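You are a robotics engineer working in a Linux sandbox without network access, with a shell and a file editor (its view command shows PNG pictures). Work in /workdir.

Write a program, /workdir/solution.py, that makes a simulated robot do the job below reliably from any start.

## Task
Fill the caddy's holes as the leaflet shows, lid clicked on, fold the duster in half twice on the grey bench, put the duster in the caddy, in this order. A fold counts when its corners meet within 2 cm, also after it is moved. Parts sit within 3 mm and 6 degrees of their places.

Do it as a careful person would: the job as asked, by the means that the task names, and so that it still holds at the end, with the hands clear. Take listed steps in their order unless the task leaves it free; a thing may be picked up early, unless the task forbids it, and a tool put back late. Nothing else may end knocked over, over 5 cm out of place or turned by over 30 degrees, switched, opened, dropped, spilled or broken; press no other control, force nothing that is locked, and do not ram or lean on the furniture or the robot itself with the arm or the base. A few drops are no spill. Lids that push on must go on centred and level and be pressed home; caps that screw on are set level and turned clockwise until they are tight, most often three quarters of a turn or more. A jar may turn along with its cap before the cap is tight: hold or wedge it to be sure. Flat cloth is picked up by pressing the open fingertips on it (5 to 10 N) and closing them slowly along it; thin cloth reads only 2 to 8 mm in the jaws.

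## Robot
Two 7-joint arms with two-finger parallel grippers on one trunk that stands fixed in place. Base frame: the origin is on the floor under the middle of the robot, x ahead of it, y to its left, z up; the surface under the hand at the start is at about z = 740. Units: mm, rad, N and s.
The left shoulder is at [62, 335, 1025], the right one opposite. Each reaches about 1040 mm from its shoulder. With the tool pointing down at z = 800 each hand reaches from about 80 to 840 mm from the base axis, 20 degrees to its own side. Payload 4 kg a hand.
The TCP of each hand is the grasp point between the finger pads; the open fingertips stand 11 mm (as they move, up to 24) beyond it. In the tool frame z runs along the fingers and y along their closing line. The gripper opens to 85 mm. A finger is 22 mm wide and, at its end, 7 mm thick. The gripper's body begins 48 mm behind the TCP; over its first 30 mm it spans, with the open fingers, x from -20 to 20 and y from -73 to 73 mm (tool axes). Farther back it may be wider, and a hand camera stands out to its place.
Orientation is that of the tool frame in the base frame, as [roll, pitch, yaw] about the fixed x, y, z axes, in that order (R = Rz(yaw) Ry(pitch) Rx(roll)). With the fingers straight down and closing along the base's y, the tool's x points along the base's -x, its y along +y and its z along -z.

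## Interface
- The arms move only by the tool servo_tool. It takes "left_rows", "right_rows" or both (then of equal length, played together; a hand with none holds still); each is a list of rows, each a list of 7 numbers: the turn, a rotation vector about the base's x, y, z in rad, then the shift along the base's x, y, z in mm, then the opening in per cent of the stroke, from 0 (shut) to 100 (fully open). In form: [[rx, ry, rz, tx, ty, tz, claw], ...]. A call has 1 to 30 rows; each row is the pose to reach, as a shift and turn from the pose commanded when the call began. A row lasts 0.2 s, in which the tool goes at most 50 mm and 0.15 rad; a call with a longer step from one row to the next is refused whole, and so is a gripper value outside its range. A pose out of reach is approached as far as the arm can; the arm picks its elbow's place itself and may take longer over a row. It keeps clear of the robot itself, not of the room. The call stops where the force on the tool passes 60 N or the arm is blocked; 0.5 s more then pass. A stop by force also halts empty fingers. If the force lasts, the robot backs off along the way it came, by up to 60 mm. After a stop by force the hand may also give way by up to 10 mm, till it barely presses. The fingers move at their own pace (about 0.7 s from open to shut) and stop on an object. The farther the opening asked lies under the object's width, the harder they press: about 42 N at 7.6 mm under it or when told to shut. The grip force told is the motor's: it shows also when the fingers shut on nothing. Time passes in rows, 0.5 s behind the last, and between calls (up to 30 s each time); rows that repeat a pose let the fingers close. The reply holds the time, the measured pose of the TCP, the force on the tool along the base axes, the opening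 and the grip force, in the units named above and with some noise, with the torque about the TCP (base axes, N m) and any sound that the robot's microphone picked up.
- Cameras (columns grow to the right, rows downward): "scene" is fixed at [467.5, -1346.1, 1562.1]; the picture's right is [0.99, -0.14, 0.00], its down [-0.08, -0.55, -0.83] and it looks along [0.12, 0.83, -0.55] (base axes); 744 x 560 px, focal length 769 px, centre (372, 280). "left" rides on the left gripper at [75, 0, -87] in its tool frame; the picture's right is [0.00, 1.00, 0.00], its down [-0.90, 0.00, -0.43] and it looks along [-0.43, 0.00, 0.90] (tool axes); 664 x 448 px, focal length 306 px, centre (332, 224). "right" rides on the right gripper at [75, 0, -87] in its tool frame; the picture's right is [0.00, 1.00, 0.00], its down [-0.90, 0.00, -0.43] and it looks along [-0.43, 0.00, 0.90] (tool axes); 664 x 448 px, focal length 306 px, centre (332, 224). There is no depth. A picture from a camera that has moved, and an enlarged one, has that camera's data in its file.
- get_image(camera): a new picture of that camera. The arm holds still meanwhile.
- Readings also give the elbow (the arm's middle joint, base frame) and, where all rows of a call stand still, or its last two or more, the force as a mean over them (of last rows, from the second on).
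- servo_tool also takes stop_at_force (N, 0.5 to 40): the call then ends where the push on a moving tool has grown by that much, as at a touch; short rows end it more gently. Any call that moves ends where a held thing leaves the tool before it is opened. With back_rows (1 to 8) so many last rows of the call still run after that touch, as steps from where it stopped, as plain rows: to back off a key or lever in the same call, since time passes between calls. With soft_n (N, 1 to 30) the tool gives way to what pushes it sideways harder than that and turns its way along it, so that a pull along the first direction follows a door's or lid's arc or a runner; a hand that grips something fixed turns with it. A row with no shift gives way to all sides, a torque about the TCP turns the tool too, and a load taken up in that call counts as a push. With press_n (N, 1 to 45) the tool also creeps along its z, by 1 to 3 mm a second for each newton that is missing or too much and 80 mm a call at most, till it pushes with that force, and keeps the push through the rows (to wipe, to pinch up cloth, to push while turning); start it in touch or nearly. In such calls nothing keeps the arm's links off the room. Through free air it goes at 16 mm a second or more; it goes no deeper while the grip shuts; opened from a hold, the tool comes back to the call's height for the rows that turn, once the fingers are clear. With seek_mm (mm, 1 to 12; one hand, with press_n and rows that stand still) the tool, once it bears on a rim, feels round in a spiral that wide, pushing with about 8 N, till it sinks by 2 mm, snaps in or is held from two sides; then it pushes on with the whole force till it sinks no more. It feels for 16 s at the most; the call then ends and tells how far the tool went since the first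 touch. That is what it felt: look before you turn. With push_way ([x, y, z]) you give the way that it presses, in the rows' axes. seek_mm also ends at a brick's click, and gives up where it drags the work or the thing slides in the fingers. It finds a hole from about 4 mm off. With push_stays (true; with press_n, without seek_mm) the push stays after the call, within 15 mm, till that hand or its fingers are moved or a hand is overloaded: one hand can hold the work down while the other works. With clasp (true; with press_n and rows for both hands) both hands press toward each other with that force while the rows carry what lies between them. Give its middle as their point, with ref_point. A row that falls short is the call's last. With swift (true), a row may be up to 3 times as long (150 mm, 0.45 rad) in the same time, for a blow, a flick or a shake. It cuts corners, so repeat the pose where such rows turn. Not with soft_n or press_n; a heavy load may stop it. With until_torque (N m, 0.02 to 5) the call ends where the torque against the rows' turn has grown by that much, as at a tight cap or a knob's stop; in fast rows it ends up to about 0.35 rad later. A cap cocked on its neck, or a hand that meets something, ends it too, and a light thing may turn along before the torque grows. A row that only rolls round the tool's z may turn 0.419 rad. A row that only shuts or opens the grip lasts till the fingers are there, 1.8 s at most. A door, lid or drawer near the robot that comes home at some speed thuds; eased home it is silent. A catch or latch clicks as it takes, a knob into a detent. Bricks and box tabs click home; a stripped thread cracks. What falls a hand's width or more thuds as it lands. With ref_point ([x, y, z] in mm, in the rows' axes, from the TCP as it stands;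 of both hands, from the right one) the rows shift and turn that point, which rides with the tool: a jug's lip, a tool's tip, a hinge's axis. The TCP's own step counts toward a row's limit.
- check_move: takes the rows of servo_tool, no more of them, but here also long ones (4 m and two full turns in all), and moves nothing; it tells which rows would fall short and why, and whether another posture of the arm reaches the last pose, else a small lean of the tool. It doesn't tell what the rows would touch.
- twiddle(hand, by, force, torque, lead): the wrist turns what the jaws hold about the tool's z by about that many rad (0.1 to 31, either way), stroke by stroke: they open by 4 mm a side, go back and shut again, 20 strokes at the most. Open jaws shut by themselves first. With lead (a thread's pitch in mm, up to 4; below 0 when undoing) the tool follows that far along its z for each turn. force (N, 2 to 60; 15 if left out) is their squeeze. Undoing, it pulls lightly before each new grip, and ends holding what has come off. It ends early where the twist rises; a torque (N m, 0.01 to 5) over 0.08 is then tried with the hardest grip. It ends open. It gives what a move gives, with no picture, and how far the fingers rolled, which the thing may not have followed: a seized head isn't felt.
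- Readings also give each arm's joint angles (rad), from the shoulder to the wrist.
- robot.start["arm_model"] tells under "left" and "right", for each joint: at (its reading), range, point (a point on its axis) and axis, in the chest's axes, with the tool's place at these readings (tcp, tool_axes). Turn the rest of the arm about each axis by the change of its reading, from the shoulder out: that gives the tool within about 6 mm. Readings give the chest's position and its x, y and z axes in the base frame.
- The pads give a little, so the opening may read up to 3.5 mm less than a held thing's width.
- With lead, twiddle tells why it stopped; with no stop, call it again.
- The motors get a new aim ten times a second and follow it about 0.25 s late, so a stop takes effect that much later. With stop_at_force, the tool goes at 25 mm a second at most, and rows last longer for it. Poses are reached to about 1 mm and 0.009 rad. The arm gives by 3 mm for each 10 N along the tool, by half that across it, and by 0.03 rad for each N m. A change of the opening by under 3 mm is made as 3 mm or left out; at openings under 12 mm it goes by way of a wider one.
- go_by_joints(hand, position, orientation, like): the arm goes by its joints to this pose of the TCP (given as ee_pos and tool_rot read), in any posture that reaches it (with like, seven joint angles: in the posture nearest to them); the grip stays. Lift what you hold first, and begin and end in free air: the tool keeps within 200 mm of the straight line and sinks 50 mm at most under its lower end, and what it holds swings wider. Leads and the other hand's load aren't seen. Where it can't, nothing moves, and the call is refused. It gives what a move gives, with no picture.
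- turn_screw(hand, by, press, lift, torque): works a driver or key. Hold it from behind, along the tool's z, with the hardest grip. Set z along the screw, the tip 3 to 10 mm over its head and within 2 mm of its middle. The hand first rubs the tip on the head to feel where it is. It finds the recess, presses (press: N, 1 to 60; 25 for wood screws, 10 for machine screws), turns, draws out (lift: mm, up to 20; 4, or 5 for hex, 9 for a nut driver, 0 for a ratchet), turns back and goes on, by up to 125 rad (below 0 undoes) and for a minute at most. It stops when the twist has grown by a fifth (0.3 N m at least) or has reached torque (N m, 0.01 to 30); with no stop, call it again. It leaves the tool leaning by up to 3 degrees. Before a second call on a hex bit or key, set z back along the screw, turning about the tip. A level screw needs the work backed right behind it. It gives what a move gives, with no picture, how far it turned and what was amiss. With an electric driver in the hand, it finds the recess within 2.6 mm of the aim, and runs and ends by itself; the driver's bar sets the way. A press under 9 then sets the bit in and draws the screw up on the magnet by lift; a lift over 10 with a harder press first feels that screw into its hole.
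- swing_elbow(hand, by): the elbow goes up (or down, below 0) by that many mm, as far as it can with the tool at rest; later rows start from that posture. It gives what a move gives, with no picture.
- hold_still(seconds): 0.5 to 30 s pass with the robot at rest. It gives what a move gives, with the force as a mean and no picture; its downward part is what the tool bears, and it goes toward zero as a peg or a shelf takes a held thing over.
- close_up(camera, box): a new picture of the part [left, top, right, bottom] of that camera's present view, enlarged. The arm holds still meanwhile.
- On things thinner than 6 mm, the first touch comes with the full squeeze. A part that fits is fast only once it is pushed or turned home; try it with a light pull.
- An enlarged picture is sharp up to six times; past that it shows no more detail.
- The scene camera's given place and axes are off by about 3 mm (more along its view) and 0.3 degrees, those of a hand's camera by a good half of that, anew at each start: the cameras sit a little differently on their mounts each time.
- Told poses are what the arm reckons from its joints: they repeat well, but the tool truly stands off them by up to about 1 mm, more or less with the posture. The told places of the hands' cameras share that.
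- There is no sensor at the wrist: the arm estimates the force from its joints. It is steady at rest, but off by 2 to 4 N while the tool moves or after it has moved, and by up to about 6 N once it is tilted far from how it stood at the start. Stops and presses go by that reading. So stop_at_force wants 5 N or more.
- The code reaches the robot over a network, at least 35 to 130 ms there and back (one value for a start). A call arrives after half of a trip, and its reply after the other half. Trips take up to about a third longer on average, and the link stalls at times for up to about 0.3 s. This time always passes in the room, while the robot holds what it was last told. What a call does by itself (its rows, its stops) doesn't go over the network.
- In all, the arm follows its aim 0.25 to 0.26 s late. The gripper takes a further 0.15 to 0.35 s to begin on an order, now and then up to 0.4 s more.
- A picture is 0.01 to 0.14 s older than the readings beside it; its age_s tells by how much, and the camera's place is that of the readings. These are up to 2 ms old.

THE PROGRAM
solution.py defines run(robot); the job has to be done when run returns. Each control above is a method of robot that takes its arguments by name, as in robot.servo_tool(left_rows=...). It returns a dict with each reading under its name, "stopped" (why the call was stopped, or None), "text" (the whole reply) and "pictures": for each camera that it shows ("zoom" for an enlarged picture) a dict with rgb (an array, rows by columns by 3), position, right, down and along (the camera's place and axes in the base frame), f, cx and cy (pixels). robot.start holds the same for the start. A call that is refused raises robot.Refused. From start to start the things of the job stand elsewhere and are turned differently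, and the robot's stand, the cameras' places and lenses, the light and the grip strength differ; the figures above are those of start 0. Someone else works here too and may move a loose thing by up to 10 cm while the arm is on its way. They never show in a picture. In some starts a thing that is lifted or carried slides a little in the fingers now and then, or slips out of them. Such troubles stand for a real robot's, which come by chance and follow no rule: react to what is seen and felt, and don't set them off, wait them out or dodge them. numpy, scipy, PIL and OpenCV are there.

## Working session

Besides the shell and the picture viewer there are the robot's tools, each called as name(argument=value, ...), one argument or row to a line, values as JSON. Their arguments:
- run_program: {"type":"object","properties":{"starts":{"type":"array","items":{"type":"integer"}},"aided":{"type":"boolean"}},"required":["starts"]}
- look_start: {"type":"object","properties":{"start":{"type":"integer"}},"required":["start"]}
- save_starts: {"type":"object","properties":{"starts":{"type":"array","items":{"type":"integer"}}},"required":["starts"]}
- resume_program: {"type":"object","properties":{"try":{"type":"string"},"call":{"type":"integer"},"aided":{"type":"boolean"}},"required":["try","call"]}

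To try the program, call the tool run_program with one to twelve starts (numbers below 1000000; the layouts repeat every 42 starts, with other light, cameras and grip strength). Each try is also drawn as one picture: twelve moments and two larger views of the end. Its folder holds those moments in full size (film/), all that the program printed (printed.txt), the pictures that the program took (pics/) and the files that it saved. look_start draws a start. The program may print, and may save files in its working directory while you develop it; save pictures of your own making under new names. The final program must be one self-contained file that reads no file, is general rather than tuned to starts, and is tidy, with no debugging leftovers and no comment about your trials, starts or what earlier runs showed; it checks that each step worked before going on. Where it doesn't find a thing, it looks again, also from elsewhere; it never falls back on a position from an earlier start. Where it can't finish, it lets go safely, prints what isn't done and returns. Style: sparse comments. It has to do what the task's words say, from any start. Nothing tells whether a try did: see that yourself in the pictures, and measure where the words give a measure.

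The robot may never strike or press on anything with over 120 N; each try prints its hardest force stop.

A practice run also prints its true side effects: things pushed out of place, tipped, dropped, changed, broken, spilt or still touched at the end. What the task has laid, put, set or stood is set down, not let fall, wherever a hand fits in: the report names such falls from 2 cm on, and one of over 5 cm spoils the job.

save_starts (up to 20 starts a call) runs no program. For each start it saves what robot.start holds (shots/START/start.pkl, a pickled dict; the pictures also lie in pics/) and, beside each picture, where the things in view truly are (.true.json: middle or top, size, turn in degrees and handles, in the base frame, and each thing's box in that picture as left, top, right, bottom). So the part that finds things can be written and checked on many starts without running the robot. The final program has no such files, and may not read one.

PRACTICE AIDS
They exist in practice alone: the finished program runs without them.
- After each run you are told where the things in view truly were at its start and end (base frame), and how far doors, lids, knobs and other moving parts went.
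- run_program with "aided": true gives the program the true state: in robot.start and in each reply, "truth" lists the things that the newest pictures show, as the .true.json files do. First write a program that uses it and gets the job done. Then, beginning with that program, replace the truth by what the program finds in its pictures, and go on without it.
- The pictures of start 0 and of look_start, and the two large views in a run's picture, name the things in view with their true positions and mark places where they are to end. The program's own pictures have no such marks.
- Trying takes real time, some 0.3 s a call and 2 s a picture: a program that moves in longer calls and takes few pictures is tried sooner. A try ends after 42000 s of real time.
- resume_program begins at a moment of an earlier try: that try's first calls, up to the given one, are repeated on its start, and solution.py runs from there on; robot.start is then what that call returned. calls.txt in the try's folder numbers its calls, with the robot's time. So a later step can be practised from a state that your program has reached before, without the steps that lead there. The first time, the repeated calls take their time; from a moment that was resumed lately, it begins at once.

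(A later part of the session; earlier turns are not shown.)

```bash
cd /workdir && cat src/h_duster.py
```

```text
DRAG = 65.0
OPENING = 62.0
SPINE_DEPTH = 26.0
Pass = collections.namedtuple("Pass", "cost spots start goal")


class Duster:
    """Spreads the duster, folds it and puts it away. An edge is a frame whose yaw points off the cloth."""

    def __init__(self, place):
        self.place, self.rig, self.hands = place, place.rig, Hands(place)
        self.middle = place.heap.mean(0) if len(place.heap) else place.bench[:2] - [150, 0]
        place.heap = place.heap[:0]
        self.folds = 0
        self.tried, self.released, self.balked = [], [], []
        self.hold, self.length, self.open_side = {}, CLOTH, None
        self.brink = Brink(self.hands)
        self.square = np.array([max(self.brink.x + 30, 290) + HALF, self.brink.wide.y, 0.0])

    def lookout(self, hand, point):
        options = []
        for back, height in itertools.product(np.arange(-120, 500, 40), (440, 380)):
            camera = at(point + [-30, 170 * SIDE[hand]], BENCH_Z + height)
            camera[:2] -= back * unit((camera - SHOULDER[hand])[:2])
            sight = unit(at(point, BENCH_Z) - camera)
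            axes = turn(np.cross(-UP, sight)) @ tool_axes(bearing(camera - SHOULDER[hand]) / 2, 0.2)
            pos = camera - axes @ CAMERA_AT
            options.append((abs(back) / 100 - height / 100 + 30 * max(strain(hand, pos, axes) - 0.7, 0), pos, axes))
        return cheapest(options)[1:]

    def seek(self):
        place = self.place
        for middle in [place.bench[:2] + [x, y] for x in (-200, 20) for y in (0, 380, -380)]:
            with contextlib.suppress(Failed):
                return Outline([place.overlook(middle)], middle)
        raise Failed("the duster was not found")

    def look(self):
        """The duster's outline in two wide views and in two close ones."""
        for _ in range(3):
            aim = self.middle
            self.hands.go({hand: self.lookout(hand, aim) for hand in HANDS}, STROKE)
            try:
                outline = Outline([self.place.picture(hand) for hand in HANDS], aim)
            except Failed:
                outline = self.seek()
            self.middle = outline.middle
            if outline.whole and norm(outline.middle - aim) < 70 or norm(outline.middle - aim) < 20:
                break
        self.brink.sight_rim(outline.views)
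        radius = np.linalg.norm(outline.points - self.middle, axis=1).max() + 15
        z = self.place.ground(self.middle) + CLOTH_Z - BENCH_Z
        close = Outline([self.rig.peer(hand, at(self.middle, z), radius) for hand in HANDS], self.middle, z)
        cnote(self, "LOOK %d area %.2f" % (self.folds, close.area / CLOTH ** 2))
        return outline, close

    def doubt(self, tip):
        return tip.doubt + 0.7 * sum(norm(tip.point - spot) < 55 for spot in self.tried)

    def edge_passes(self, outline):
        """Ways to take the duster by what may be neighbouring corners and lay it out."""
        for first, second in itertools.permutations(outline.tips(), 2):
            chord = norm(second.point - first.point)
            start = at((first.point + second.point) / 2, bearing(second.point - first.point) - math.pi / 2)
            beyond = into(start, outline.points)[0]
            if chord < 160 or beyond.max() > 30 - beyond.min():
                continue
            skew = abs(wrap(first.outward - start[2] + math.pi / 4)) + abs(wrap(second.outward - start[2] - math.pi / 4))
            again = all(any(norm(tip.point - spot) < 80 for spot in self.released) for tip in (first, second))
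            cost = self.doubt(first) + self.doubt(second) + 0.4 * skew + max(0, 280 - chord) / 22 + beyond.max() / 50
            cost += 2.5 * (chord > CLOTH + 15) + 3 * again
            for hands, flip in ((HANDS[::-1], 0), (HANDS, math.pi)):
                yaw = wrap(start[2] + flip)
                spots = {hand: corner_spot(tip, start[2]) for hand, tip in zip(hands, (first, second))}
                if abs(yaw) < 1.9:
                    yield Pass(cost + 0.1 * yaw ** 2, spots, at(start, yaw), ahead(self.square, HALF - 65))

    def choose(self, passes, weight=0.25):
        """The cheapest of these passes that the hands can make, with its plan in place of its spots."""
        best = Pass(math.inf, None, None, None)
        for one in sorted(passes, key=lambda one: one.cost):
            if one.cost < best.cost:
                effort, plan = self.hands.plan(one.spots, {hand: moved(spot, one.start, one.goal) for hand, spot in one.spots.items()})
                balks = sum(norm(one.spots[hand][:2] - spot[:2]) < 45 for hand, spot in self.balked if hand in one.spots)
                best = cheapest([best, one._replace(cost=one.cost + weight * effort + balks, spots=plan)])
        return best

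    def take(self, chosen, slack):
        """Pinches the duster up, drawing the hands together by slack."""
        hands, plan = self.hands, chosen.spots
        if plan is None:
            raise Failed("no hand gets at the duster")
        note("PASS", "".join(h[0] for h in plan), chosen.cost, 0, [tipinfo(self.rig, s[0]) for s in plan.values()], "|", chosen.start, chosen.goal)
        self.balked += [(hand, spot) for hand, (spot, _) in plan.items()]
        hands.go({**PARK, **hands.over(plan, 70)}, hands.opening)
        middle = np.mean([spot[:2] for spot, _ in plan.values()], 0)
        hands.pinch(plan, {hand: slack * unit(middle - spot[:2]) for hand, (spot, _) in plan.items()})
        cnote(self, "lifted")
        self.balked = []
        self.hold = {hand: moved(at(hands.tip(hand), spot[2]), chosen.start, np.zeros(3)) for hand, (spot, _) in plan.items()}

    def stops(self, frame, *steps):
        """The stops for the held edge at these distances ahead of a frame and heights."""
        return [(height, {hand: moved(spot, np.zeros(3), ahead(frame, by)) for hand, spot in self.hold.items()}) for by, height in steps]

    def hoist(self, start, goal, first=1.0):
        top = self.length + 35
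        self.hands.sweep([self.stops(start + t * (goal - start), (0, share * top))[0] for t, share in ((0, first), (0.25, 1), (0.5, 1), (0.75, 1), (1, 1))])

    def set_span(self, span):
        line = self.hold["left"][:2] - self.hold["right"][:2]
        for hand in HANDS:
            self.hold[hand][:2] += SIDE[hand] * (span - norm(line)) / 2 * unit(line)

    def lay_out(self, outline):
        """Takes the duster up by its likeliest corners, takes up the slack between them and trails it onto the bench."""
        hands = self.hands
        hands.opening, self.length = OPENING, CLOTH - OPENING - 8
        chosen = self.choose(self.edge_passes(outline))
        if chosen.cost > 17:
            return self.fetch(outline)
        self.tried = self.tried[-3:] + [spot[:2] for spot, _ in chosen.spots.values()]
        self.take(chosen, 6)
        self.tried, self.released = [], []
        first, rest = ahead(chosen.goal, -self.length - DRAG), 0.86 * self.length
        self.hoist(at((chosen.start[:2] + self.middle) / 2, chosen.start[2]), first, 0.6)
        wanted = CLOTH - 48 if outline.area > 0.6 * CLOTH ** 2 and hands.span() < 290 else 340
        if hands.span() < wanted - 5:
            self.set_span(wanted)
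            hands.sweep(self.stops(first, (0, self.length + 35)), 20, stop_at_force=5)
            self.set_span(hands.span() - 8 * bool(self.rig.state["stopped"]))
        note("span", wanted, hands.span())
        hands.sweep(self.stops(chosen.goal, (-self.length - DRAG, self.length + 8), (-rest - 0.3 * DRAG, rest), (-22, 45), (0, 32)), 100)
        self.set_down(chosen.goal)

    def set_down(self, edge):
        self.middle = self.square[:2]
        self.released = [self.hands.tip(hand)[:2] for hand in self.hold]
        self.hands.release(self.hold, way(edge[2]), 10)

    def corner_passes(self, outline):
        for tip, hand, edge, side in itertools.product(outline.tips(), HANDS, (-1, 1), (-1, 1)):
            swing = wrap(self.square[2] + side * math.pi / 2 - tip.outward)
            goal = ahead(at(self.square, tip.outward + swing), HALF - 10)
            cost = self.doubt(tip) + 0.1 * swing ** 2 + max(0, 50 - self.place.room_on_bench(ahead(goal, -380))) / 40
            yield Pass(cost, {hand: corner_spot(tip, tip.outward + edge)}, at(tip.point - 42 * way(tip.outward), tip.outward), goal)

    def fetch(self, outline):
        """Lifts the duster by one corner and trails it to where both hands get at it."""
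        self.hands.opening, self.length = OPENING, 380.0
        chosen = self.choose(self.corner_passes(outline))
        self.take(chosen, 0)
        self.tried = []
        self.hoist(at((chosen.start[:2] + self.middle) / 2, chosen.start[2]), ahead(chosen.goal, -330))
        self.hands.sweep(self.stops(chosen.goal, (-320, 340), (-22, 45), (0, 32)), 100)
        self.set_down(chosen.goal)

    def near_corners(self, outline):
        """The corners of an edge that lies straight and flat along the bench's front, if there is one."""
        for left, right in itertools.permutations(outline.tips(), 2):
            line = left.point - right.point
            skew = abs(wrap(left.outward - bearing(line) - math.pi / 4)) + abs(wrap(right.outward - bearing(line) - 3 * math.pi / 4))
            if abs(wrap(bearing(line) - math.pi / 2)) < 0.35 and abs(norm(line) - CLOTH + 5) < 16 and skew < 0.6:
                note("near edge", norm(line), left.doubt, right.doubt, skew, tipinfo(self.rig, left.point), tipinfo(self.rig, right.point))
                if max(left.doubt, right.doubt) < 2.2 and norm((left.point + right.point) / 2 - ahead(self.square, -HALF)[:2]) < 120:
                    return {"left": left.point, "right": right.point}
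        return None

    def side_edges(self):
        """Places for the open edge of the doubled duster that leave one end of it to the bench's front, with their costs."""
        brink = self.brink
        for back, aside, yaw, side, flip in itertools.product((15, 60), (-60, 0, 60, 120), (-0.25, 0, 0.25), (1, -1), (1, -1)):
            strip = ahead(np.array([brink.x + back + 100 * abs(yaw), brink.narrow.y + aside, yaw]), HALF)
            edge = ahead(strip + [0, 0, side * math.pi / 2], HALF / 2)
            held = at(edge, yaw + flip * side * math.pi / 2)
            room = self.place.room_on_bench(out_of(edge, lattice(np.linspace(-HALF, 65, 4), np.linspace(-HALF, HALF, 5)))).min()
            cost = back / 200 + abs(aside) / 200 + 3 * abs(yaw) + (max(0, 14 - room) / 14) ** 2
            for height, spots in self.stops(held, (55 * flip, self.length + 10), (-190 * flip, 180), (0, 20)) if cost < 4 else ():
                poses = {hand: carrying(hand, spot, height) for hand, spot in spots.items()}
                cost += sum(effort / 2 + max(0, 10 - self.place.clearance(posed_arm(hand, *pose, 26))) / 4 for hand, (effort, pose) in poses.items())
            yield cost + 9 * (room < -14), edge, held, flip

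    def fold(self, corners):
        """Hangs the duster by its near corners, trails the lower half onto the bench and lays the held corners on the others."""
        hands, brink = self.hands, self.brink
        brink.face_to_face()
        self.middle, self.released = np.array([brink.x + 130, brink.wide.y]), []
        brink.take_edge(corners, 200)
        start, self.length = at((hands.tip("left") + hands.tip("right")) / 2, 0), CLOTH - DEPTH
        self.hold = {hand: np.array([0, hands.span() / 2, -math.pi / 2]) * SIDE[hand] for hand in HANDS}
        cost, edge, held, flip = cheapest(self.side_edges())
        note("X fold", cost, edge, flip)
        self.hoist(ahead(start, 60), ahead(held, 55 * flip))
        cnote(self, "hang")
        steps = (55, self.length + 10), (25, self.length - 40), (-130, 200), (-182, 180), (-170, 132)
        hands.sweep(self.stops(held, *[(by * flip, height) for by, height in steps]), 90)
        self.middle, forward = ahead(edge, -HALF / 2)[:2], way(edge[2])
        cnote(self, "trailed")
        ends = [brink.sight(hand, corner, CLOTH_Z, 90).corner(corner, 60) for hand, corner in zip(HANDS[::-flip], corners_of(edge, CLOTH))]
        note("far", *ends, norm(ends[1] - ends[0]))
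        held = at(np.mean(ends, 0), held[2] + wrap(bearing(ends[1] - ends[0]) - math.pi / 2 - edge[2]))
        steps = (-105, 108), (-55, 58), (-DEPTH - 6, 9)
        hands.sweep(self.stops(held, *[(by * flip, height) for by, height in steps]), 70, -0.3 * forward)
        self.folds, self.open_side = 1, "left" if forward[1] > 0 else "right"
        dev_held(hands)
        hands.release(HANDS, forward, DEPTH)

    def fold_again(self, corners, length):
        with self.brink.side_by_side():
            self.middle = np.array([self.brink.x + 110, self.brink.narrow.y])
            self.brink.take_edge(corners, length, OTHER[self.open_side])
            self.brink.lay_on(length, self.open_side)
            self.folds = 2

    def tray_routes(self):
        """Ways to trail the hanging packet over a wall into the tray, as (cost, hand, slant, direction, poses)."""
        brink, tray = self.brink, out_of(self.place.caddy, TRAY_MIDDLE)
        steps = [(-175, 225, 0), (-175, 164, 0), (-100, 150, 0), (-40, 100, -0.1), (25, 50, -0.4), (76 - SPINE_DEPTH, 22, -0.5)]
        for hand, slant in itertools.product(HANDS, np.arange(-0.4, 0.41, 0.1)):
            upright = leaning(-SIDE[hand] * math.pi / 2, (0, slant))
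            first = 2 * brink.effort(hand, (brink.x, brink.narrow.y), upright, (10, 32, 0.5))[0] + 3 * abs(slant)
            for quarter, face in itertools.product((0, 2, 3), (0, math.pi)) if first < 4 else ():
                yaw = self.place.caddy[2] + quarter * math.pi / 2
                cost, poses = first + 0.1 * face, []
                for forward, height, wanted in steps:
                    tip, options = at(tray + forward * way(yaw), CADDY_FLOOR + height), []
                    for tilt in np.arange(-0.5, 0.51, 0.1):
                        axes = turn(yaw * UP) @ rolled(turn(face * UP) @ upright, tilt)
                        pos = tip - fingertip(2) * axes[:, 2]
                        effort = max(strain(hand, pos + at(more * way(yaw), more), axes) for more in (0, 35))
                        options.append((abs(tilt - wanted) + 2 * effort ** 6, pos, axes))
                    more, *pose = cheapest(options)
                    cost += more / 2 + max(0, 12 - self.place.clearance(posed_arm(hand, *pose, 26))) / 3
                    poses.append(tuple(pose))
                hem = out_of(at(tray, yaw), lattice((-195,), (-80, 0, 80), (TRAY_TOP + 10, TRAY_TOP + 150)))
                yield cost + max(0, 15 - self.place.leaflet_distance(hem).min()) / 5, hand, slant, way(yaw), poses

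    def stow(self, packet, length):
        """Takes the folded duster by its last fold and lays it in the tray."""
        place, brink, rig, spine = self.place, self.brink, self.rig, ahead(packet + [0, 0, math.pi], length / 2)
        place.seek_caddy()
        with brink.side_by_side():
            self.middle = np.array([brink.x + 60, brink.narrow.y])
            brink.crease(spine)
            brink.draw({hand: corner[:2] for hand, corner in zip(HANDS, corners_of(ahead(spine, 3), HALF))}, 26, 27)
            cnote(self, "drawn")
        cost, hand, slant, direction, poses = cheapest(self.tray_routes())
        note("X stow", cost, hand, slant, direction, poses[0][1][:2, 1] @ direction)
        brink.take_spine(hand, slant, SPINE_DEPTH)
        self.folds = 0
        cnote(self, "hang")
        zoom_scene(rig, self.hands.tip(hand) - 70 * UP, 110)
        below = (self.hands.tip(hand) + lattice((0,), (-60, 0, 60), (-110, -60, -10)) - rig.pos(hand)) @ rig.axes(hand)
        place.travel(hand, *poses[0], load=np.c_[below, np.full(len(below), 18)])
        self.middle = out_of(place.caddy, TRAY_MIDDLE)
        rig.follow({hand: poses[1:]}, speed=60)
        self.hands.release([hand], direction, SPINE_DEPTH - 10, 14)
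        self.folds = 2
        place.unwind(hand)

    def advance(self):
        """Looks at the duster and takes it one step on, or back if the last one went wrong; tells whether it is put away."""
        wide, close = self.look()
        frame, size = close.box(0.0)
        in_tray = self.place.ground(frame) != BENCH_Z
        if self.folds == 0 and not in_tray:
            corners = self.near_corners(wide)
            dev_neat(self, close, frame, size, bool(corners))
            self.fold(corners) if corners else self.lay_out(wide)
        elif not self.is_neat(close, frame, size):
            closed = [(-1, -1), (1, -1), (-1, 1)][:self.folds + 1]
            self.tried = 2 * [out_of(frame, size / 2 * (u, v * SIDE[self.open_side])) for u, v in closed] * (not in_tray)
            self.folds = 0
            (self.fetch if in_tray else self.lay_out)(wide)
        elif self.folds == 1:
            near = corners_of(ahead(frame + [0, 0, math.pi], size[0] / 2), size[1])
            self.fold_again({hand: close.corner(corner, 60) for hand, corner in zip(HANDS, near)}, size[0])
        elif not in_tray:
            self.stow(frame, size[0])
        else:
            return True
        return False

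    def is_neat(self, outline, frame, size):
        """Whether the duster has the shape that it should have after its folds."""
        wanted = np.array([(CLOTH, CLOTH), (CLOTH, HALF), (HALF, HALF)][self.folds])
        return dev_neat(self, outline, frame, size, np.abs(size - wanted - 2).max() < 16 and outline.area > 0.955 * size.prod())

    def put_away(self):
        for _ in range(40):
            try:
                if self.advance():
                    return
            except (Failed, self.rig.robot.Refused) as trouble:
                print(f"{trouble}; trying again")
                dev_trouble(self, trouble)
                self.hands.let_go(self.square[:2])
        raise Failed("the duster could not be folded and put away")
```

```bash
cd /workdir && cat dev/aids.py dev/load.py dev/ed.py dev/env.py tmp/b1.py tmp/head.py
```

```text
import time as _time, pickle as _pickle
np.set_printoptions(precision=1,suppress=True,linewidth=200)
def truth(rig,name):
    for t in rig.state.get('truth') or []:
        if t['name']==name: return t
def corners(rig):
    t=truth(rig,'duster')
    return None if t is None else np.array(t['own_corners'])
def zoom_scene(rig,p,r=250):
    v=View(rig.robot.start['pictures']['scene']) if 'scene' in rig.robot.start['pictures'] else getattr(rig,'_sv',None) or rig.look('scene')
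    rig._sv=v
    c=v.project(p); s=r*v.f/norm(p-v.origin)
    return rig.look('scene',[max(0,c[0]-s*1.33),max(0,c[1]-s),min(744,c[0]+s*1.33),min(560,c[1]+s)])
def show(rig,tag):
    t=truth(rig,'duster')
    print(tag,'t=%.0f'%rig.state['clock'],'real %.0f'%(_time.time()-_T0),'w',rig.width('left'),rig.width('right'),None if t is None else (np.array(t['own_corners']).astype(int).tolist(),t['lies_open'],{k:v for k,v in t.items() if k not in('name','centre','corners','own_corners','lies_open','box')}),rig.state['stopped'] or '')
_T0=_time.time()
_RIG=[None]
def note(*a):
    r=_RIG[0]
    s=' '.join(('%.2f'%x if isinstance(x,float) else np.array2string(x,precision=2 if abs(x).max()<20 else 1) if isinstance(x,np.ndarray) and x.size else str(x)) for x in a).replace('\n','')
    if r is None: print(s); return
    with open('notes.txt','a') as f: f.write('[%d t%.0f] %s\n'%(getattr(r,'_n',0),r.state.get('clock',0),s))
_STD=('clock','left_','right_','chest','left joints','right joints','taken')
_call0=Rig.call
def _call(self,name,**a):
    _RIG[0]=self; self._n=getattr(self,'_n',0)+1; t0=_time.time()
    try: r=_call0(self,name,**a)
    except Exception as e:
        note('REFUSED',name,str(e)[:300]); raise
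    extra=' | '.join(l for l in r['text'].split('\n') if not l.startswith(_STD) and 'times; it has' not in l and not (l.startswith('hardest press') and l==getattr(self,'_hp',None)))
    for l in r['text'].split('\n'):
        if l.startswith('hardest press'): self._hp=l
    hs=[h for h in HANDS if h+'_rows' in a or a.get('hand')==h]
    with open('trace.txt','a') as f:
        f.write('%d t%.1f (%.0fs) %s %s '%(self._n,self.state['clock'],_time.time()-_T0,name,{k:(len(v) if k.endswith('_rows') and isinstance(v,list) else v) for k,v in a.items()}))
        for h in hs:
            hd,ln=split_axes(self.axes(h)); f.write('%s %s hd%.0f lean%s w%.1f F%s J%s '%(h[0],self.pos(h),math.degrees(hd),np.round(np.degrees(ln)),self.width(h),self.force(h),np.array(self.state[h+'_joint angles'])))
        t=truth(self,'duster')
        if t and hs: f.write(' C%s'%np.array(t['own_corners']).astype(int).tolist())
        f.write(' '+extra+'\n')
    if extra and 'changed by as much as was asked' not in extra and not (extra.startswith('stops so far') and '|' not in extra): note('  >>',extra[:260])
    if 'camera' in a:
        c=a['camera']
        with open('views.pkl','ab') as f: _pickle.dump((self._n,c,(self.pos(c),self.axes(c),self.width(c),self.mount[c]) if c in HANDS else None,self.cast.get(c),{k:v for k,v in self.state.items() if k not in('pictures','text','arm_model')}),f)
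    return r
Rig.call=_call
def checkpoint(place,tag,extra=None):
    r=place.rig
    _pickle.dump(dict(n=r._n,extra=extra,sig=np.r_[r.pos('left'),r.pos('right'),r.state['clock']],lens={h:__import__('types').SimpleNamespace(size=v.size,f=v.f,centre=v.centre) for h,v in r.lens.items()},claw=r.claw,mount=r.mount,cast=r.cast,place={k:v for k,v in place.__dict__.items() if k!='rig'}),open('cp_%s.pkl'%tag,'wb'))
    note('CHECKPOINT',tag)
TN={'can':'blue polish can','lid':'can lid','stick':'white lime stick','bar':'red rouge bar','brush':'dabbing brush'}
def true_hold(rig,hand,name,origin,axes):
    t=truth(rig,TN[name])
    if not t: return ''
    d=np.array(t['centre'])-origin-SIZES[name][1]/2*axes[:,2]
    return 'TRUE(tool) %s tilt %s pitch %.1f'%(rig.axes(hand).T@d,t['tilt'],rig.axes(hand)[2,0])
def restore(robot):
    import glob
    for f in sorted(glob.glob('/workdir/runs/*/cp_*.pkl'))[::-1]:
        d=_pickle.load(open(f,'rb'))
        if 'sig' in d and abs(np.array(d['sig'])-np.r_[robot.start['left_ee_pos'],robot.start['right_ee_pos'],robot.start['clock']]).max()<2.5:
            r=Rig(robot); r.claw,r.mount,r.cast,r.lens,r._n=d['claw'],d['mount'],d['cast'],d['lens'],d['n']
            p=Workplace(r); p.__dict__.update(d['place']); p.extra=d.get('extra'); _RIG[0]=r; note('restored',f); return p
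def cnote(c,tag):
    t=truth(c.rig,'duster'); k=np.array(t['own_corners'])
    note(tag,k.astype(int).tolist(),'sides',[int(norm(k[i]-k[i-1])) for i in range(4)],'open',t['lies_open'],'top',t['top_z'],'w',c.rig.width('left'),c.rig.width('right'))
def startno():
    import os,re
    return int(re.search(r'start(\d+)',os.getcwd()).group(1))

def tipinfo(rig,t):
    k=corners(rig); d=np.linalg.norm(k[:,:2]-t[:2],axis=1); j=int(d.argmin())
    return (j,int(d[j]))
def expno():
    n=int(open('/workdir/tmp/exp').read()); open('/workdir/tmp/exp','w').write(str(n+1)); return n
def true_gap(rig,folds):
    k=corners(rig); D=np.linalg.norm(k[:,None]-k,axis=2)
    return float(D.max() if folds==2 else min(max(D[0,1],D[2,3]),max(D[0,3],D[1,2])))
class Enough(Exception): pass
def dev_neat(d,outline,frame,size,verdict):
    rig=d.rig; d.count=getattr(d,'count',0)+1; tray=d.place.ground(frame)!=BENCH_Z
    if d.folds or verdict: checkpoint(d.place,'f%d_%d'%(d.folds+tray,d.count),{k:v for k,v in d.__dict__.items() if k in('middle','folds','open_side')})
    g=0
    if d.folds:
        g=true_gap(rig,d.folds); k=corners(rig)
        pts=[out_of(frame,(size/2-12)*(u,v)) for u in (-1,1) for v in (-1,1)]
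        pts.sort(key=lambda p:np.linalg.norm(k[:,:2]-p,axis=1).min())
        for p in pts[:3-d.folds] if g<70 else []:
            for h in HANDS: rig.peer(h,at(p,CLOTH_Z),55)
    note('NEAT',d.folds+tray,size,float(outline.area/size.prod()),verdict,'gap',g)
    print('%d:%s'%(d.folds+tray,'%d'%g if d.folds else '%.2f'%(outline.area/CLOTH**2)),end=' ')
    if d.folds+tray<3 and (_time.time()-_T0>DEV_LIMIT+600*(d.folds>0 and g<20) ): raise Enough()
    if d.folds and g>=20 and getattr(d,'once',0): raise Enough()
    return verdict if d.folds==0 else g<20
DEV_LIMIT=2100
def dev_held(h):
    for hd in HANDS: h.rig.peer(hd,h.tip(hd),50)
    cnote(h,'HELD %s %s'%(h.tip('left'),h.tip('right')))
def dev_trouble(d,t):
    note('TROUBLE',t); d.troubles=getattr(d,'troubles',[])+[(str(t),getattr(d,'count',0))]
    if len(d.troubles)>2 and len(set(d.troubles[-3:]))==1: raise Enough()
import glob
G={'__name__':'sol'}
def load(g):
    for f in sorted(glob.glob('/workdir/src/*.py')):
        exec(compile(open(f).read(),f,'exec'),g)
    exec(compile(open('/workdir/dev/aids.py').read(),'aids','exec'),g)
def sub(f,a,b,n=1):
    import glob
    if len(f)==1: f=glob.glob('/workdir/src/%s_*.py'%f)[0]
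    s=open(f).read(); assert a in s,(f,a); open(f,'w').write(s.replace(a,b,n))
def between(f,a,b,new):
    import glob
    if len(f)==1: f=glob.glob('/workdir/src/%s_*.py'%f)[0]
    s=open(f).read(); i=s.index(a); j=s.index(b,i) if b else len(s); open(f,'w').write(s[:i]+new+s[j:])
import sys,pickle,json,glob,os; sys.path.insert(0,'/workdir/dev')
import load; load.load(globals())
from mont import mont
from PIL import Image
def mkview(d):
    v=View.__new__(View); v.__dict__.update(d); return v
def fileview(png):
    d=json.load(open(png[:-4]+'.json')); d['rgb']=np.array(Image.open(png).convert('RGB')); return View(d)
def true_of(s):
    T={}
    for k in (s%42,s%42+42,s%42+84):
        for f in glob.glob(f'/workdir/shots/{k}/pics/*.true.json'):
            for t in json.load(open(f))['things']: T[t['name']]=t
    return T
def mkview(d,cast=None):
    return View(dict(rgb=d['rgb'],position=d['origin'],right=d['frame'][:,0],down=d['frame'][:,1],along=d['frame'][:,2],f=d['f'],cx=d['centre'][0]+.5,cy=d['centre'][1]+.5),cast)
def draw(im,v,shape,origins,axes,col=(0,255,0),k=1):
    p,t,seen=shape.outline(v,origins,axes)
    for q in v.project(p[0][seen[0]]):
        if abs(q).max()<5000: cv2.circle(im,tuple(np.round(((q+.5)*k-.5)*16).astype(int).tolist()),16,col,-1,cv2.LINE_AA,4)
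    return im
def runviews(run):
    out={}
    with open(f'/workdir/runs/{run}/views.pkl','rb') as f:
        while True:
            try: r=pickle.load(f)
            except EOFError: break
            out[r[0]]=r
    return out
def runfile(run,n):
    fs=sorted(f for f in glob.glob(f'/workdir/runs/{run}/pics/*.png') if not os.path.basename(f).startswith('000_'))
    fs.sort(key=lambda f:int(os.path.basename(f).split('_')[0]))
    ks=sorted(runviews(run)); return fs[len(fs)-len(ks)+ks.index(n)]
def runview(run,n):
    r=runviews(run)[n]; f=runfile(run,n)
    d=json.load(open(f[:-4]+'.json')); d['rgb']=np.array(Image.open(f).convert('RGB')); v=View(d,r[3])
    if r[2]: v.ride(*r[2])
    v.state=r[4]; v.cam=r[1]; v.hand=r[2]
    return v
def sheet(ims,cols,w=500,out='/workdir/tmp/a.png'):
    h=int(w*ims[0].shape[0]/ims[0].shape[1]); ims=[cv2.resize(np.ascontiguousarray(i),(w,h),interpolation=cv2.INTER_AREA) for i in ims]
    ims+= [0*ims[0]]*(-len(ims)%cols)
    Image.fromarray(np.vstack([np.hstack(ims[i:i+cols]) for i in range(0,len(ims),cols)])).save(out)
def layout(s):
    b,c,l,d,parts,box=pickle.load(open('/workdir/tmp/layouts.pkl','rb'))[s%42]
    p=Workplace(None); p.bench,p.caddy,p.leaflet=b,c,l; p.duster=d; p.start_parts=parts; p.box=box
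    p.parts={n:(at(out_of(c,HOLES[n]),CADDY_FLOOR),np.eye(3)) for n in HOLES}
    return p
def plan_im(p,polys=(),label=''):
    im=np.full((200,300,3),255,np.uint8); f=lambda q:np.c_[160-np.array(q)[:,1]/6.2,195-np.array(q)[:,0]/6.2].astype(np.int32)
    R=lambda fr,a,b,c=None:out_of(fr,[(a,b),(-a,b),(-a,-b if c is None else c),(a,-b if c is None else c)])
    cv2.polylines(im,[f(R(p.bench,360,620))],True,(0,0,0)); cv2.fillPoly(im,[f(R(p.caddy,113,155))],(200,150,90)); cv2.fillPoly(im,[f(R(p.caddy,113,-71,-155))],(130,60,30)); cv2.fillPoly(im,[f(R(p.leaflet,210,100))],(150,150,255))
    cv2.fillPoly(im,[f(p.box)],(240,220,0))
    for q in f(list(p.start_parts.values())): cv2.circle(im,tuple(q.tolist()),3,(0,0,200),-1)
    for h in HANDS: cv2.circle(im,tuple(f([SHOULDER[h]])[0].tolist()),int(712/6.2),(0,180,0))
    for q in polys: cv2.polylines(im,[f(q)],True,(255,0,0))
    cv2.putText(im,label,(2,12),0,0.45,(255,0,255)); return im
def looks(run,cams=('left',),r=260,mark=True):
    ims=[]
    for n,rec in sorted(runviews(run).items()):
        if rec[1] not in cams: continue
        v=runview(run,n); t=[t for t in v.state.get('truth') or [] if t['name']=='duster']
        if rec[1]=='scene':
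            h=v.rgb.shape[0]; im=cv2.resize(v.rgb[:,(v.rgb.shape[1]-h)//2:][:,:h],(520,520))
        else:
            y=v.yellow()
            if y.sum()<800 or v.origin[2]<1000 or v.f>345: continue
            c=v.on_level(np.argwhere(y).mean(0)[::-1],742) if not t else t[0]['centre']
            s=np.linspace(r,-r,520); P=at(c,742)+np.dstack([*np.meshgrid(s,s,indexing='ij'),np.zeros((520,520))])
            im=cv2.remap(v.rgb,v.project(P).astype(np.float32),None,cv2.INTER_CUBIC)
            if t and mark:
                for i,k in enumerate(t[0]['own_corners']):
                    q=v.on_level(v.project(np.array(k)),742); cv2.circle(im,(int(260-(q[1]-c[1])*260/r),int(260-(q[0]-c[0])*260/r)),4,[(255,0,0),(0,160,0),(0,0,255),(255,255,255)][i],-1)
        cv2.putText(im,'%s %d'%(run,n),(4,22),0,0.7,(255,0,255),2); ims.append(im)
    return ims
import os; os.environ['OPENBLAS_NUM_THREADS']='1'
import sys,re; sys.path.insert(0,'/workdir/dev')
import env
from env import *
env.note=lambda *a:None
def rim_scores(views,x,ys):
    votes=[]
    for view in views:
        pixels=view.project(lattice(x+np.arange(10,620,12),ys,[BENCH_Z]).reshape(-1,len(ys),3))
        warm=sample(view.tones[...,0]-view.tones[...,1]+view.tones[...,2]/2,pixels)
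        ridge=warm-np.maximum(np.roll(warm,7,1),np.roll(warm,-7,1))
        votes.append(ndimage.maximum_filter1d((ridge>0.03)*(sample(view.open,pixels)>.9),9))
    return np.max(votes,0).mean(0)
def one(d):
    run=d[14:]; V=runviews(run); s=int(run.split('start')[1].split('_')[0])
    views=[runview(run,n) for n in (2,3,4)]+[fileview(f) for f in sorted(glob.glob(d+'/pics/000_*.png')) if 'scene' not in f]
    b=layout(s).bench; ys=np.arange(-500,500,1.5); rows=np.c_[ys*0+b[0],ys,ys*0]; x,y=BENCH_HALF
    S=[Shape().line((-x,k*(y-3),0),(x/2,k*(y-3),0),25).spot("bench",lattice(np.arange(20-x,0,40),[k*(y-20)],[0])) for k in (1,-1)]
    hv=views[:2]+views[3:]; ok=ok2=abs(ys-b[1])<15
    sc=np.sqrt(np.prod([q.score(hv,*standing()(rows),2.5) for q in S],0))
    s2=np.sqrt(S[0].score(hv,*standing()(rows),2.5)*S[1].score(views,*standing()(rows),2.5))
    return run[:3]+'_'+run[9:],sc[ok].max(),sc[~ok].max(),s2[ok2].max(),s2[~ok2].max()
if __name__=='__main__':
    import multiprocessing as mp
    D=[d for d in sorted(glob.glob('/workdir/runs/*start*')) if os.path.exists(d+'/notes.txt') and open(d+'/notes.txt').readline().startswith('[4 t')]
    R=mp.Pool(2).map(one,D); print(len(R))
    for k in (1,3): print([(r[0],round(r[k],2),round(r[k+1],2)) for r in sorted([(r[0],*map(float,r[1:])) for r in R],key=lambda r:r[k]-r[k+1])[:8]])
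import os; os.environ['OPENBLAS_NUM_THREADS']='1'
import sys; sys.path.insert(0,'/workdir/dev')
import load; load.load(globals())
def run(robot):
    place=restore(robot); d=Duster(place); d.__dict__.update(place.extra); h,rig,b=d.hands,d.rig,d.brink
    rig._sv=View(__import__('pickle').load(open('/workdir/shots/%d/start.pkl'%(startno()%42),'rb'))['pictures']['scene'])
    def P(tag): print(tag,rig.width('left'),rig.width('right'),str(corners(rig).astype(int).tolist()).replace(' ',''))
    def Z(p,r=110): zoom_scene(rig,p,r)
    def rel(hand): k=(corners(rig)-h.tip(hand))@rig.axes(hand); return str(k[np.linalg.norm(k,axis=1)<70].round().astype(int).tolist()).replace(' ','')
    e=expno()
```

```bash
cd /workdir && ls runs | tail -40 | tr '\n' ' '; ls runs/076_start0; cat tmp/p.py; for r in 018_start13 018_start10 019_start28; do echo "== $r"; grep -v "spot\|LOOK\|PASS\|pinched\|lifted" runs/$r/notes.txt | head -70 | cut -c1-170; done
```

```text
054_start21 055_start21 056_start21 057_start21 058_start21 059_start21 060_start21 061_start21 062_start21 063_start21 064_start21 065_start21 066_start21 067_start21 068_start21 069_start21 070_start0 070_start1 070_start2 070_start20 070_start21 070_start24 070_start36 070_start7 071_start0 071_start15 071_start21 071_start3 071_start4 071_start7 072_start21 073_start4 074_start4 075_start4 076_start0 076_start12 076_start16 076_start3 076_start4 076_start7 calls.txt
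cp_f0_3.pkl
cp_f1_4.pkl
cp_f2_5.pkl
cp_f3_6.pkl
cp_filled.pkl
film
film.png
notes.txt
pics
printed.txt
solution.py
trace.txt
views.pkl
import sys; sys.path.insert(0,'/workdir/dev')
from env import *
ims=[]
for a in sys.argv[3:]:
    if 'start' in a: r=a; V=runviews(r); continue
    lo,_,hi=a.partition('-')
    for n in range(int(lo),int(hi or lo)+1):
        if n in V:
            im=runview(r,n).rgb.copy(); cv2.putText(im,'%s %d'%(r[:3]+r[9:].rjust(3),n),(4,32),0,1.1,(255,0,255),2); ims.append(im)
sheet(ims,int(sys.argv[1]),int(sys.argv[2]))
== 018_start13
[4 t7] furniture [726.7 -78.9   0. ] 0.54 [894.   34.7  -1.7] 0.52
[10 t13] caddy [ 541.1 -439.     3.3] 0.65
[10 t13] plan can [4.05 1.17] right True
[13 t23] sight can [553.8 -22.8   0. ] 0.47 [ 0.09 -1.76  0.  ]
[17 t30] grip can 52.20 34.90 [0.19 0.11 0.59]
[20 t34] slide can 0.50 0.56 TRUE(tool) [ 0.4  0.4 -0.1] tilt 1 pitch -0.0
[21 t34] block can [ 0.   -0.33  0.02  0.  ] 0.70 [0.7]
[24 t38] entry can [-0.38  0.12 -6.3 ] [ 0.7  1.9 -1.1]
[25 t40] home can [0.22 0.32 0.  ] [ 0.3  2.1 -1.7]
[27 t43] plan lid [inf 1.6] right True
[29 t48] sight lid [454.7 336.4   0. ] 0.69 [1.34 0.04 0.  ]
[33 t55] grip lid 53.30 36.00 [-0.06  0.05  0.1 ]
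[35 t61]   >> heard: thud | stopped in row 23 (right hand): the held thing left the tool; the commanded pose is now the measured one
[35 t61] TROUBLE the load left the fingers
[38 t65] caddy [ 541.7 -439.5    3.3] 0.68
[42 t69] plan lid [2.4  0.02] right True
[44 t73] sight lid [ 506.3 -181.2    0. ] 0.59 [0.07 0.35 0.  ]
[48 t79] grip lid 52.90 35.90 [0.04 0.53 0.79]
[51 t82] slide lid -0.75 0.63 TRUE(tool) [-0.1  0.2 -0.2] tilt 180 pitch 0.0
[52 t82] rim [1.41 0.23] 0.69
[55 t86] entry lid [ 0.38 -0.3   0.1 ] [-2.6  1.5  8.5]
[57 t104]   >> the right tool went since the first touch: [0.5, 0.7, -0.4]
[57 t104] home lid [1.28 0.5  7.2 ] [-0.2  0.6  7.8]
[63 t114] press 8 [ 0.4  -0.27 -2.04] [-2.9  0.5  8.2] 
[64 t115] press 15 [ 0.9  -0.17 -2.24] [-4.2 -0.3 14.8] 
[65 t116] press 22 [ 1.6  -0.07 -2.44] [-5.9  0.  22.7] 
[66 t118] press 30 [ 2.4   0.03 -2.54] [-8.6 -0.2 30.7] 
[67 t119] press 38 [ 3.    0.03 -2.74] [-9.6 -0.5 38.3] 
[68 t120] press 45 [ 3.8   0.03 -2.94] [-10.3  -0.2  44.2] 
[70 t123] TROUBLE the lid did not click on
[72 t124] sight lid [ 600. -319.   -3.] 0.53 [-3.52 -0.6   0.  ]
[74 t126] caddy [ 541.2 -439.8    3.3] 0.66
[74 t126] plan lid [2.57 0.03] right True
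[76 t129] sight lid [ 599.7 -318.8   -3. ] 0.48 [0.07 0.6  0.  ]
[80 t136] grip lid 52.90 34.10 [0.27 0.13 0.89]
[83 t143] slide lid -6.00 0.57 TRUE(tool) [ 5.2 -0.1 -8. ] tilt 90 pitch 1.0
[93 t170] slide lid 5.00 0.65 TRUE(tool) [ 0.7 -0.1  5.3] tilt 0 pitch 0.0
[96 t175] plan lid [2.88 0.03] right True
[99 t183] sight lid [499.6   0.2   0. ] 0.68 [-0.39  0.18  0.  ]
[103 t189] grip lid 53.60 35.60 [-0.11  0.52  0.19]
[106 t194] slide lid 0.50 0.62 TRUE(tool) [ 0.5  0.2 -0.2] tilt 0 pitch 0.0
[107 t194] rim [0.67 0.67] 0.69
[110 t198] entry lid [ 0.07 -0.05 -5.7 ] [-0.3  1.4 -0.4]
[110 t198] home lid [ 0.07 -0.05  1.8 ] [-0.3  1.4 -0.4]
[116 t206] press 8 [ 0.65 -0.52 -1.04] [-1.8  0.4  8.9] 
[117 t207] press 15 [ 0.65 -0.62 -1.24] [-4.1  0.3 15.7] 
[118 t209] press 22 [ 0.75 -0.72 -1.44] [-6.4  0.3 22.5] 
[119 t210]   >> heard: snap
[119 t210] press 30 [ 0.45 -0.72 -2.74] [-9.5 -0.2 29.8] snap
[121 t213] plan stick [3.26 0.24] right True
[123 t215] sight stick [ 630.3 -214.8    0. ] 0.51 [-0.83 -0.39  0.  ]
[127 t223] grip stick 25.50 35.70 [ 0.2  -0.74 -0.27]
[130 t225] slide stick -0.50 0.43 TRUE(tool) [0.5 0.2 0.5] tilt 0 pitch 0.0
[131 t225] block stick [-0.47  0.19 -0.16 -1.41] 0.72 [0.72]
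[134 t229] entry stick [-0.45  0.35 -6.2 ] [ 0.6  1.6 -1.5]
[135 t230] home stick [-0.35  0.25  0.9 ] [0.4 0.9 0.3]
[137 t233] plan bar [4.2  2.03] right True
[139 t240] sight bar [514.9 222.4  -0.1] 0.68 [-0.15 -0.11 -0.  ]
[143 t247] grip bar 24.10 36.50 [-0.13  0.54  0.16]
[147 t255] slide bar -1.25 0.69 TRUE(tool) [-0.5  0.5 -0.2] tilt 1 pitch -0.3
[148 t255] block bar [-14.3   -2.11   0.24  -0.98] 0.60 [0.6]
[151 t259] entry bar [0.01 0.24 0.21] [-1.7  1.2 14.7]
[153 t277]   >> the right tool went since the first touch: [0.2, 0.1, 0.0]
[153 t277] home bar [ 0.31  0.34 16.21] [-1.7  3.9  6.4]
[153 t277] TROUBLE the bar did not go into its hole
[157 t286] slide bar 0.00 0.66 TRUE(tool) [-0.4 -0.1 -0.3] tilt 1 pitch -0.3
[161 t290] sight bar [515.3 223.2  -0.1] 0.69 [ 0.39  0.81 -0.  ]
[164 t301] caddy [ 540.9 -439.4    3.3] 0.61
[164 t301] plan bar [4.2  2.07] right True
[167 t312] sight bar [515.3 223.1  -0.1] 0.68 [-0.01 -0.11 -0.  ]
== 018_start10
[4 t7] furniture [675.4 -29.1  -0. ] 0.55 [836.3 -87.7  -1.3] 0.63
[10 t12] caddy [ 652.6 -454.2    1.5] 0.61
[10 t12] plan can [inf 3.6] right True
[13 t24] sight can [427.  383.4   0. ] 0.75 [-2.82  0.14  0.  ]
[17 t30] grip can 51.50 40.50 [0.46 0.4  0.42]
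[21 t40] slide can 2.25 0.48 TRUE(tool) [-2.  -0.6  6.3] tilt 2 pitch 0.6
[22 t40] block can [-0.05  2.06  0.3  -0.61] 0.65 [0.65]
[25 t44] entry can [ 0.02 -0.3  -6.35] [-0.7 -1.2 -0.8]
[26 t46] home can [ 0.82 -0.3   4.65] [-2.4 -0.5  4.8]
[28 t49] plan lid [inf 1.5] right True
[30 t55] sight lid [497.6  80.7   0. ] 0.66 [-0.58  0.89  0.  ]
[34 t62] grip lid 53.00 41.10 [ 0.28 -0.18 -0.79]
[37 t70] slide lid -0.50 0.66 TRUE(tool) [ 1.4  0.4 -0.4] tilt 1 pitch 0.2
[38 t70] rim [-0.23 -0.28] 0.83
[41 t74] entry lid [-0.49  0.4  -5.88] [-0.9  0.2  0.8]
[41 t74] home lid [-0.49  0.4   1.62] [-0.9  0.2  0.8]
[47 t83] press 8 [ 0.36  0.08 -0.64] [-1.6  0.3  7.2] 
[48 t84] press 15 [ 0.86  0.18 -1.04] [-4.9  1.3 14.2] 
[49 t86]   >> heard: snap
[49 t86] press 22 [ 0.96 -0.02 -2.04] [-4.7  2.4 19.4] snap
[51 t88] plan stick [inf 1.8] right True
[53 t92] sight stick [ 539.9 -125.5    0. ] 0.68 [0.16 0.16 0.  ]
[57 t99] grip stick 26.10 41.20 [-0.1  -0.08  0.83]
[60 t103] slide stick 0.75 0.56 TRUE(tool) [2.  0.1 0. ] tilt 1 pitch 0.2
[61 t103] block stick [-0.28  0.19 -0.02 -0.98] 0.75 [0.75]
[64 t107] entry stick [-0.54  0.69 -7.  ] [-0.6 -0.1  0. ]
[65 t109] home stick [-0.34  0.39  0.6 ] [-0.7  0.  -0.4]
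[67 t112] plan bar [inf 2.9] right True
[69 t118] sight bar [451.1 265.8   0.5] 0.56 [-0.18 -0.18  0.03]
[73 t125] grip bar 24.20 42.10 [-0.05  0.27  1.33]
[75 t129]   >> stopped in row 11 (right hand): the held thing left the tool; the commanded pose is now the measured one
[75 t129] TROUBLE the load left the fingers
[78 t134] caddy [ 651.5 -453.8    1.5] 0.63
[82 t142] plan bar [inf 8.1 4.8 inf inf 8.3 inf inf inf 8.1 5.2 inf inf 8.3 inf inf inf 8.1 5.4 inf inf 8.3 inf inf] left False
[85 t148] sight bar [524.7  91.8   2. ] 0.66 [ 0.6  -0.67  0.03]
[88 t154] grip bar 24.20 41.40 [-0.02 -0.47 -0.13]
[91 t160] slide bar -1.75 0.67 TRUE(tool) [ 0.3 -0.8  0.2] tilt 180 pitch 0.9
[94 t166] plan bar [inf 2.6] right True
[98 t177] sight bar [559.   -1.3   1. ] 0.69 [-1.02 -1.34 -0.01]
[102 t184] grip bar 24.20 41.20 [ 0.76 -0.03  1.28]
[106 t192] slide bar 0.25 0.70 TRUE(tool) [ 1.3  0.5 -0.3] tilt 179 pitch 0.2
[107 t192] block bar [ 0.47  0.84 -0.05 -1.17] 0.74 [0.74]
[110 t196] entry bar [ 0.57 -0.14  0.11] [-2.   0.7  7.1]
[112 t207]   >> the right tool went since the first touch: [-7.7, -7.2, -15.8] | stopped in row 4 (right hand): it sank and bears again, or is held from two sides; the co
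[112 t207] home bar [-7.13 -7.14  0.11] [-0.9  0.4  0.2]
[114 t211] plan brush [inf 2.3] right True
[116 t215] sight brush [407.5  96.2   0. ] 0.38 [0.01 0.75 0.  ]
[120 t223] grip brush 20.30 43.80 [-0.73  0.56  0.99]
[123 t229] slide brush 0.00 0.33 TRUE(tool) [1.3 0.3 0.6] tilt 0 pitch 0.2
[124 t229] block brush [-7.41 -6.28 -0.04 -1.55] 0.66 [0.76]
[127 t233] entry brush [ 0.17  0.73 -6.1 ] [0.6 0.5 0.5]
[128 t234] home brush [-0.13  0.53  0.1 ] [0.1 0.1 1.9]
[131 t240] CHECKPOINT filled
[141 t257]   
[144 t265] hang F [ 1.7 -3.3  2.1] [[747, 21, 1010], [735, -37, 822], [804, -273, 989], [734, -91, 927]] sides [140, 197, 297, 204] open 0.14 top 1069.00 w 2.30 1.60
[145 t270] laid [[390, -4, 741], [596, -28, 741], [507, -324, 754], [497, -116, 742]] sides [154, 207, 309, 208] open 0.54 top 772.00 w 2.30 1.60
[150 t275]   
[159 t291]  
[161 t299] hang F [ 3.3  0.1 -0.6] [[570, 296, 893], [587, 306, 1084], [596, 289, 957], [503, 248, 874]] sides [84, 192, 128, 131] open 0.14 top 1166.00 w 50.30 1.60
[162 t305] laid [[511, 84, 746], [495, -148, 766], [508, -18, 741], [440, 39, 750]] sides [84, 233, 133, 89] open 0.28 top 787.00 w 50.30 1.60
[166 t310]  
[176 t332]   
[179 t340] hang F [ 2.3 -6.2  1.8] [[300, -25, 1034], [358, -278, 973], [339, -251, 871], [299, -85, 1004]] sides [67, 266, 107, 216] open 0.18 top 1068.00 w 2.30 2.00
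[180 t345] laid [[643, 25, 741], [682, -232, 740], [543, -253, 753], [615, -22, 745]] sides [54, 259, 141, 242] open 0.34 top 782.00 w 2.30 2.00
[185 t356]   
[195 t378]   
[198 t385] hang F [ 2.9 -0.2 -0.8] [[717, 29, 1062], [770, -157, 881], [786, -233, 1036], [726, 9, 1047]] sides [26, 264, 173, 249] open 0.20 top 1073.00 w 2.70 2.00
[199 t390] laid [[359, -26, 764], [587, -165, 741], [449, -284, 740], [372, -42, 741]] sides [30, 268, 182, 253] open 0.38 top 783.00 w 2.70 2.00
[204 t395]   
[214 t418]   
== 019_start28
[4 t7] furniture [ 724.4 -129.5    0. ] 0.55 [885.1   0.5  -1.6] 0.70
[10 t12] caddy [ 607.1 -470.3    2.3] 0.49
[10 t12] plan can [inf  2.] right True
[13 t23] sight can [ 505.5 -128.1    0. ] 0.69 [0.05 1.99 0.  ]
[17 t29] grip can 52.00 28.50 [0.19 0.03 0.73]
[20 t33] slide can 0.75 0.68 TRUE(tool) [ 1.4 -0.7 -0. ] tilt 0 pitch 0.2
[21 t33] block can [-0.05  0.05  0.12 -1.69] 0.66 [0.66]
[24 t37] entry can [-0.34  0.15 -6.1 ] [ 1.5 -0.4 -1.1]
[25 t38] home can [ 0.26  0.25 -0.3 ] [ 1.5 -0.5 -1.1]
[27 t41] plan lid [inf 0.8] right True
[29 t46] sight lid [480.2  72.5   0. ] 0.66 [1.67 1.88 0.  ]
[33 t52] grip lid 52.80 31.30 [0.21 0.36 0.91]
[35 t59]   >> stopped in row 23 (right hand): the held thing left the tool; the commanded pose is now the measured one
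[35 t59] TROUBLE the load left the fingers
[38 t62] caddy [ 606.7 -470.5    2.3] 0.68
[42 t66] plan lid [inf 0.9] right True
[44 t68] sight lid [ 551.3 -306.3    0. ] 0.57 [1.85 0.21 0.  ]
[48 t74] grip lid 53.60 32.20 [-0.27  0.39  0.71]
[51 t79] slide lid -3.25 0.67 TRUE(tool) [-0.3 -1.1 -1.5] tilt 179 pitch 0.2
[52 t79] rim [0.17 0.28] 0.81
[55 t83] entry lid [ 1.01 -0.41  1.89] [-2.2  0.3  8.6]
[57 t101]   >> the right tool went since the first touch: [-0.6, -0.4, -0.5]
[57 t101] home lid [ 0.81 -0.71  8.99] [3.6 0.5 8.3]
[57 t101] TROUBLE the lid did not go into its hole
[60 t106] slide lid 0.25 0.54 TRUE(tool) [-0.9 -1.   2.3] tilt 180 pitch 0.2
[64 t111] sight lid [ 551.2 -304.5   -0. ] 0.56 [-0.06  1.76  0.  ]
[66 t114] caddy [ 606.9 -470.5    2.3] 0.69
[66 t114] plan lid [inf 0.9] right True
[68 t117] sight lid [ 551.5 -304.4   -0. ] 0.57 [0.26 0.11 0.  ]
[72 t123] grip lid 52.80 31.40 [ 0.04 -0.37  0.31]
[74 t126]   >> stopped in row 10 (right hand): the held thing left the tool; the commanded pose is now the measured one
[74 t126] TROUBLE the load left the fingers
[77 t129] caddy [ 606.7 -470.2    2.3] 0.68
[105 t168] FAILED the lid was not found
[105 t168] plan stick [inf 0.4] right True
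[109 t178] sight stick [ 481.2 -231.6    0. ] 0.55 [1.   1.34 0.  ]
[113 t185] grip stick 25.60 32.00 [ 0.34 -0.19  0.63]
[116 t188] slide stick 0.75 0.46 TRUE(tool) [ 0.9 -0.9 -0.2] tilt 1 pitch -0.0
[117 t188] block stick [ 0.98 -0.09 -0.08 -1.59] 0.72 [0.72]
[120 t192] entry stick [-0.06 -0.15 -6.5 ] [0.8 0.4 0.7]
[121 t193] home stick [-0.36 -0.05 -0.3 ] [ 0.6 -0.9  1.2]
[123 t197] plan bar [inf 0.2] right True
[125 t202] sight bar [477.5 -11.2  -0.3] 0.68 [0.81 2.96 0.09]
[129 t208] grip bar 24.00 33.00 [0.01 0.64 0.29]
[132 t214] slide bar 1.50 0.72 TRUE(tool) [-0.1 -0.7  0.5] tilt 0 pitch -0.0
[133 t214] block bar [-0.28  0.28  0.16 -3.14] 0.74 [0.74]
[136 t217] entry bar [-0.06 -0.48 -5.9 ] [ 1.8 -3.5 -0.5]
[137 t219] home bar [0.34 0.52 0.1 ] [ 1.6 -1.5  1.3]
[139 t222] plan brush [4.81 1.18] right True
[141 t224] sight brush [ 720.4 -247.1    0. ] 0.45 [ 3.08 -0.51  0.  ]
[145 t232] grip brush 20.40 31.10 [ 0.48 -0.52  0.08]
[148 t235] slide brush 0.25 0.36 TRUE(tool) [-1.  -0.1  0.4] tilt 0 pitch -0.0
[149 t235] block brush [-0.09  0.19 -0.05 -2.34] 0.72 [0.72]
[152 t239] entry brush [ 0.96 -0.02 -6.2 ] [ 0.7 -0.5  0.5]
[153 t240] home brush [ 0.96 -0.02  0.5 ] [ 1.6 -0.6  1.7]
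[156 t246] CHECKPOINT filled
[159 t250] quad [ 47.3 276.1  23.5 278.1] [2.07 1.36 1.32 1.66]
[166 t267]  
[168 t276] hang F [ 0.2  0.6 -1.9] [[700, -261, 838], [679, -259, 899], [624, -267, 1128], [694, -271, 1042]] sides [204, 64, 235, 110] open 0.10 top 1174.00 w 3.20 56.40
[170 t284] laid [[672, -110, 741], [594, -32, 766], [493, 180, 741], [548, 83, 742]] sides [229, 113, 236, 111] open 0.37 top 780.00 w 4.00 56.40
[176 t294] quad [370.5  30.5 345.8  70.4] [1.64 1.53 2.11 1.6 ]
[183 t312]  
[184 t319] hang F [-2.9  1.2 -1.8] [[644, 267, 1143], [613, 269, 887], [570, 352, 814], [651, 227, 929]] sides [217, 257, 118, 188] open 0.11 top 1172.00 w 56.40 2.00
[186 t326] laid [[510, -166, 741], [547, 56, 741], [528, 199, 744], [596, -12, 740]] sides [176, 225, 144, 221] open 0.40 top 770.00 w 56.40 2.00
[192 t334] quad [153.1 388.1  71.4 263.6] [0.51 1.6  2.79 1.98]
[199 t350]  
[200 t355]   >> stopped in row 23 (right hand): the held thing left the tool; the commanded pose is now the measured one
[200 t355] TROUBLE the duster is not in the jaws
[208 t364] quad [178.5 159.8 102.8 106. ] [1.68 1.66 2.3  1.56]
[215 t382]  
```

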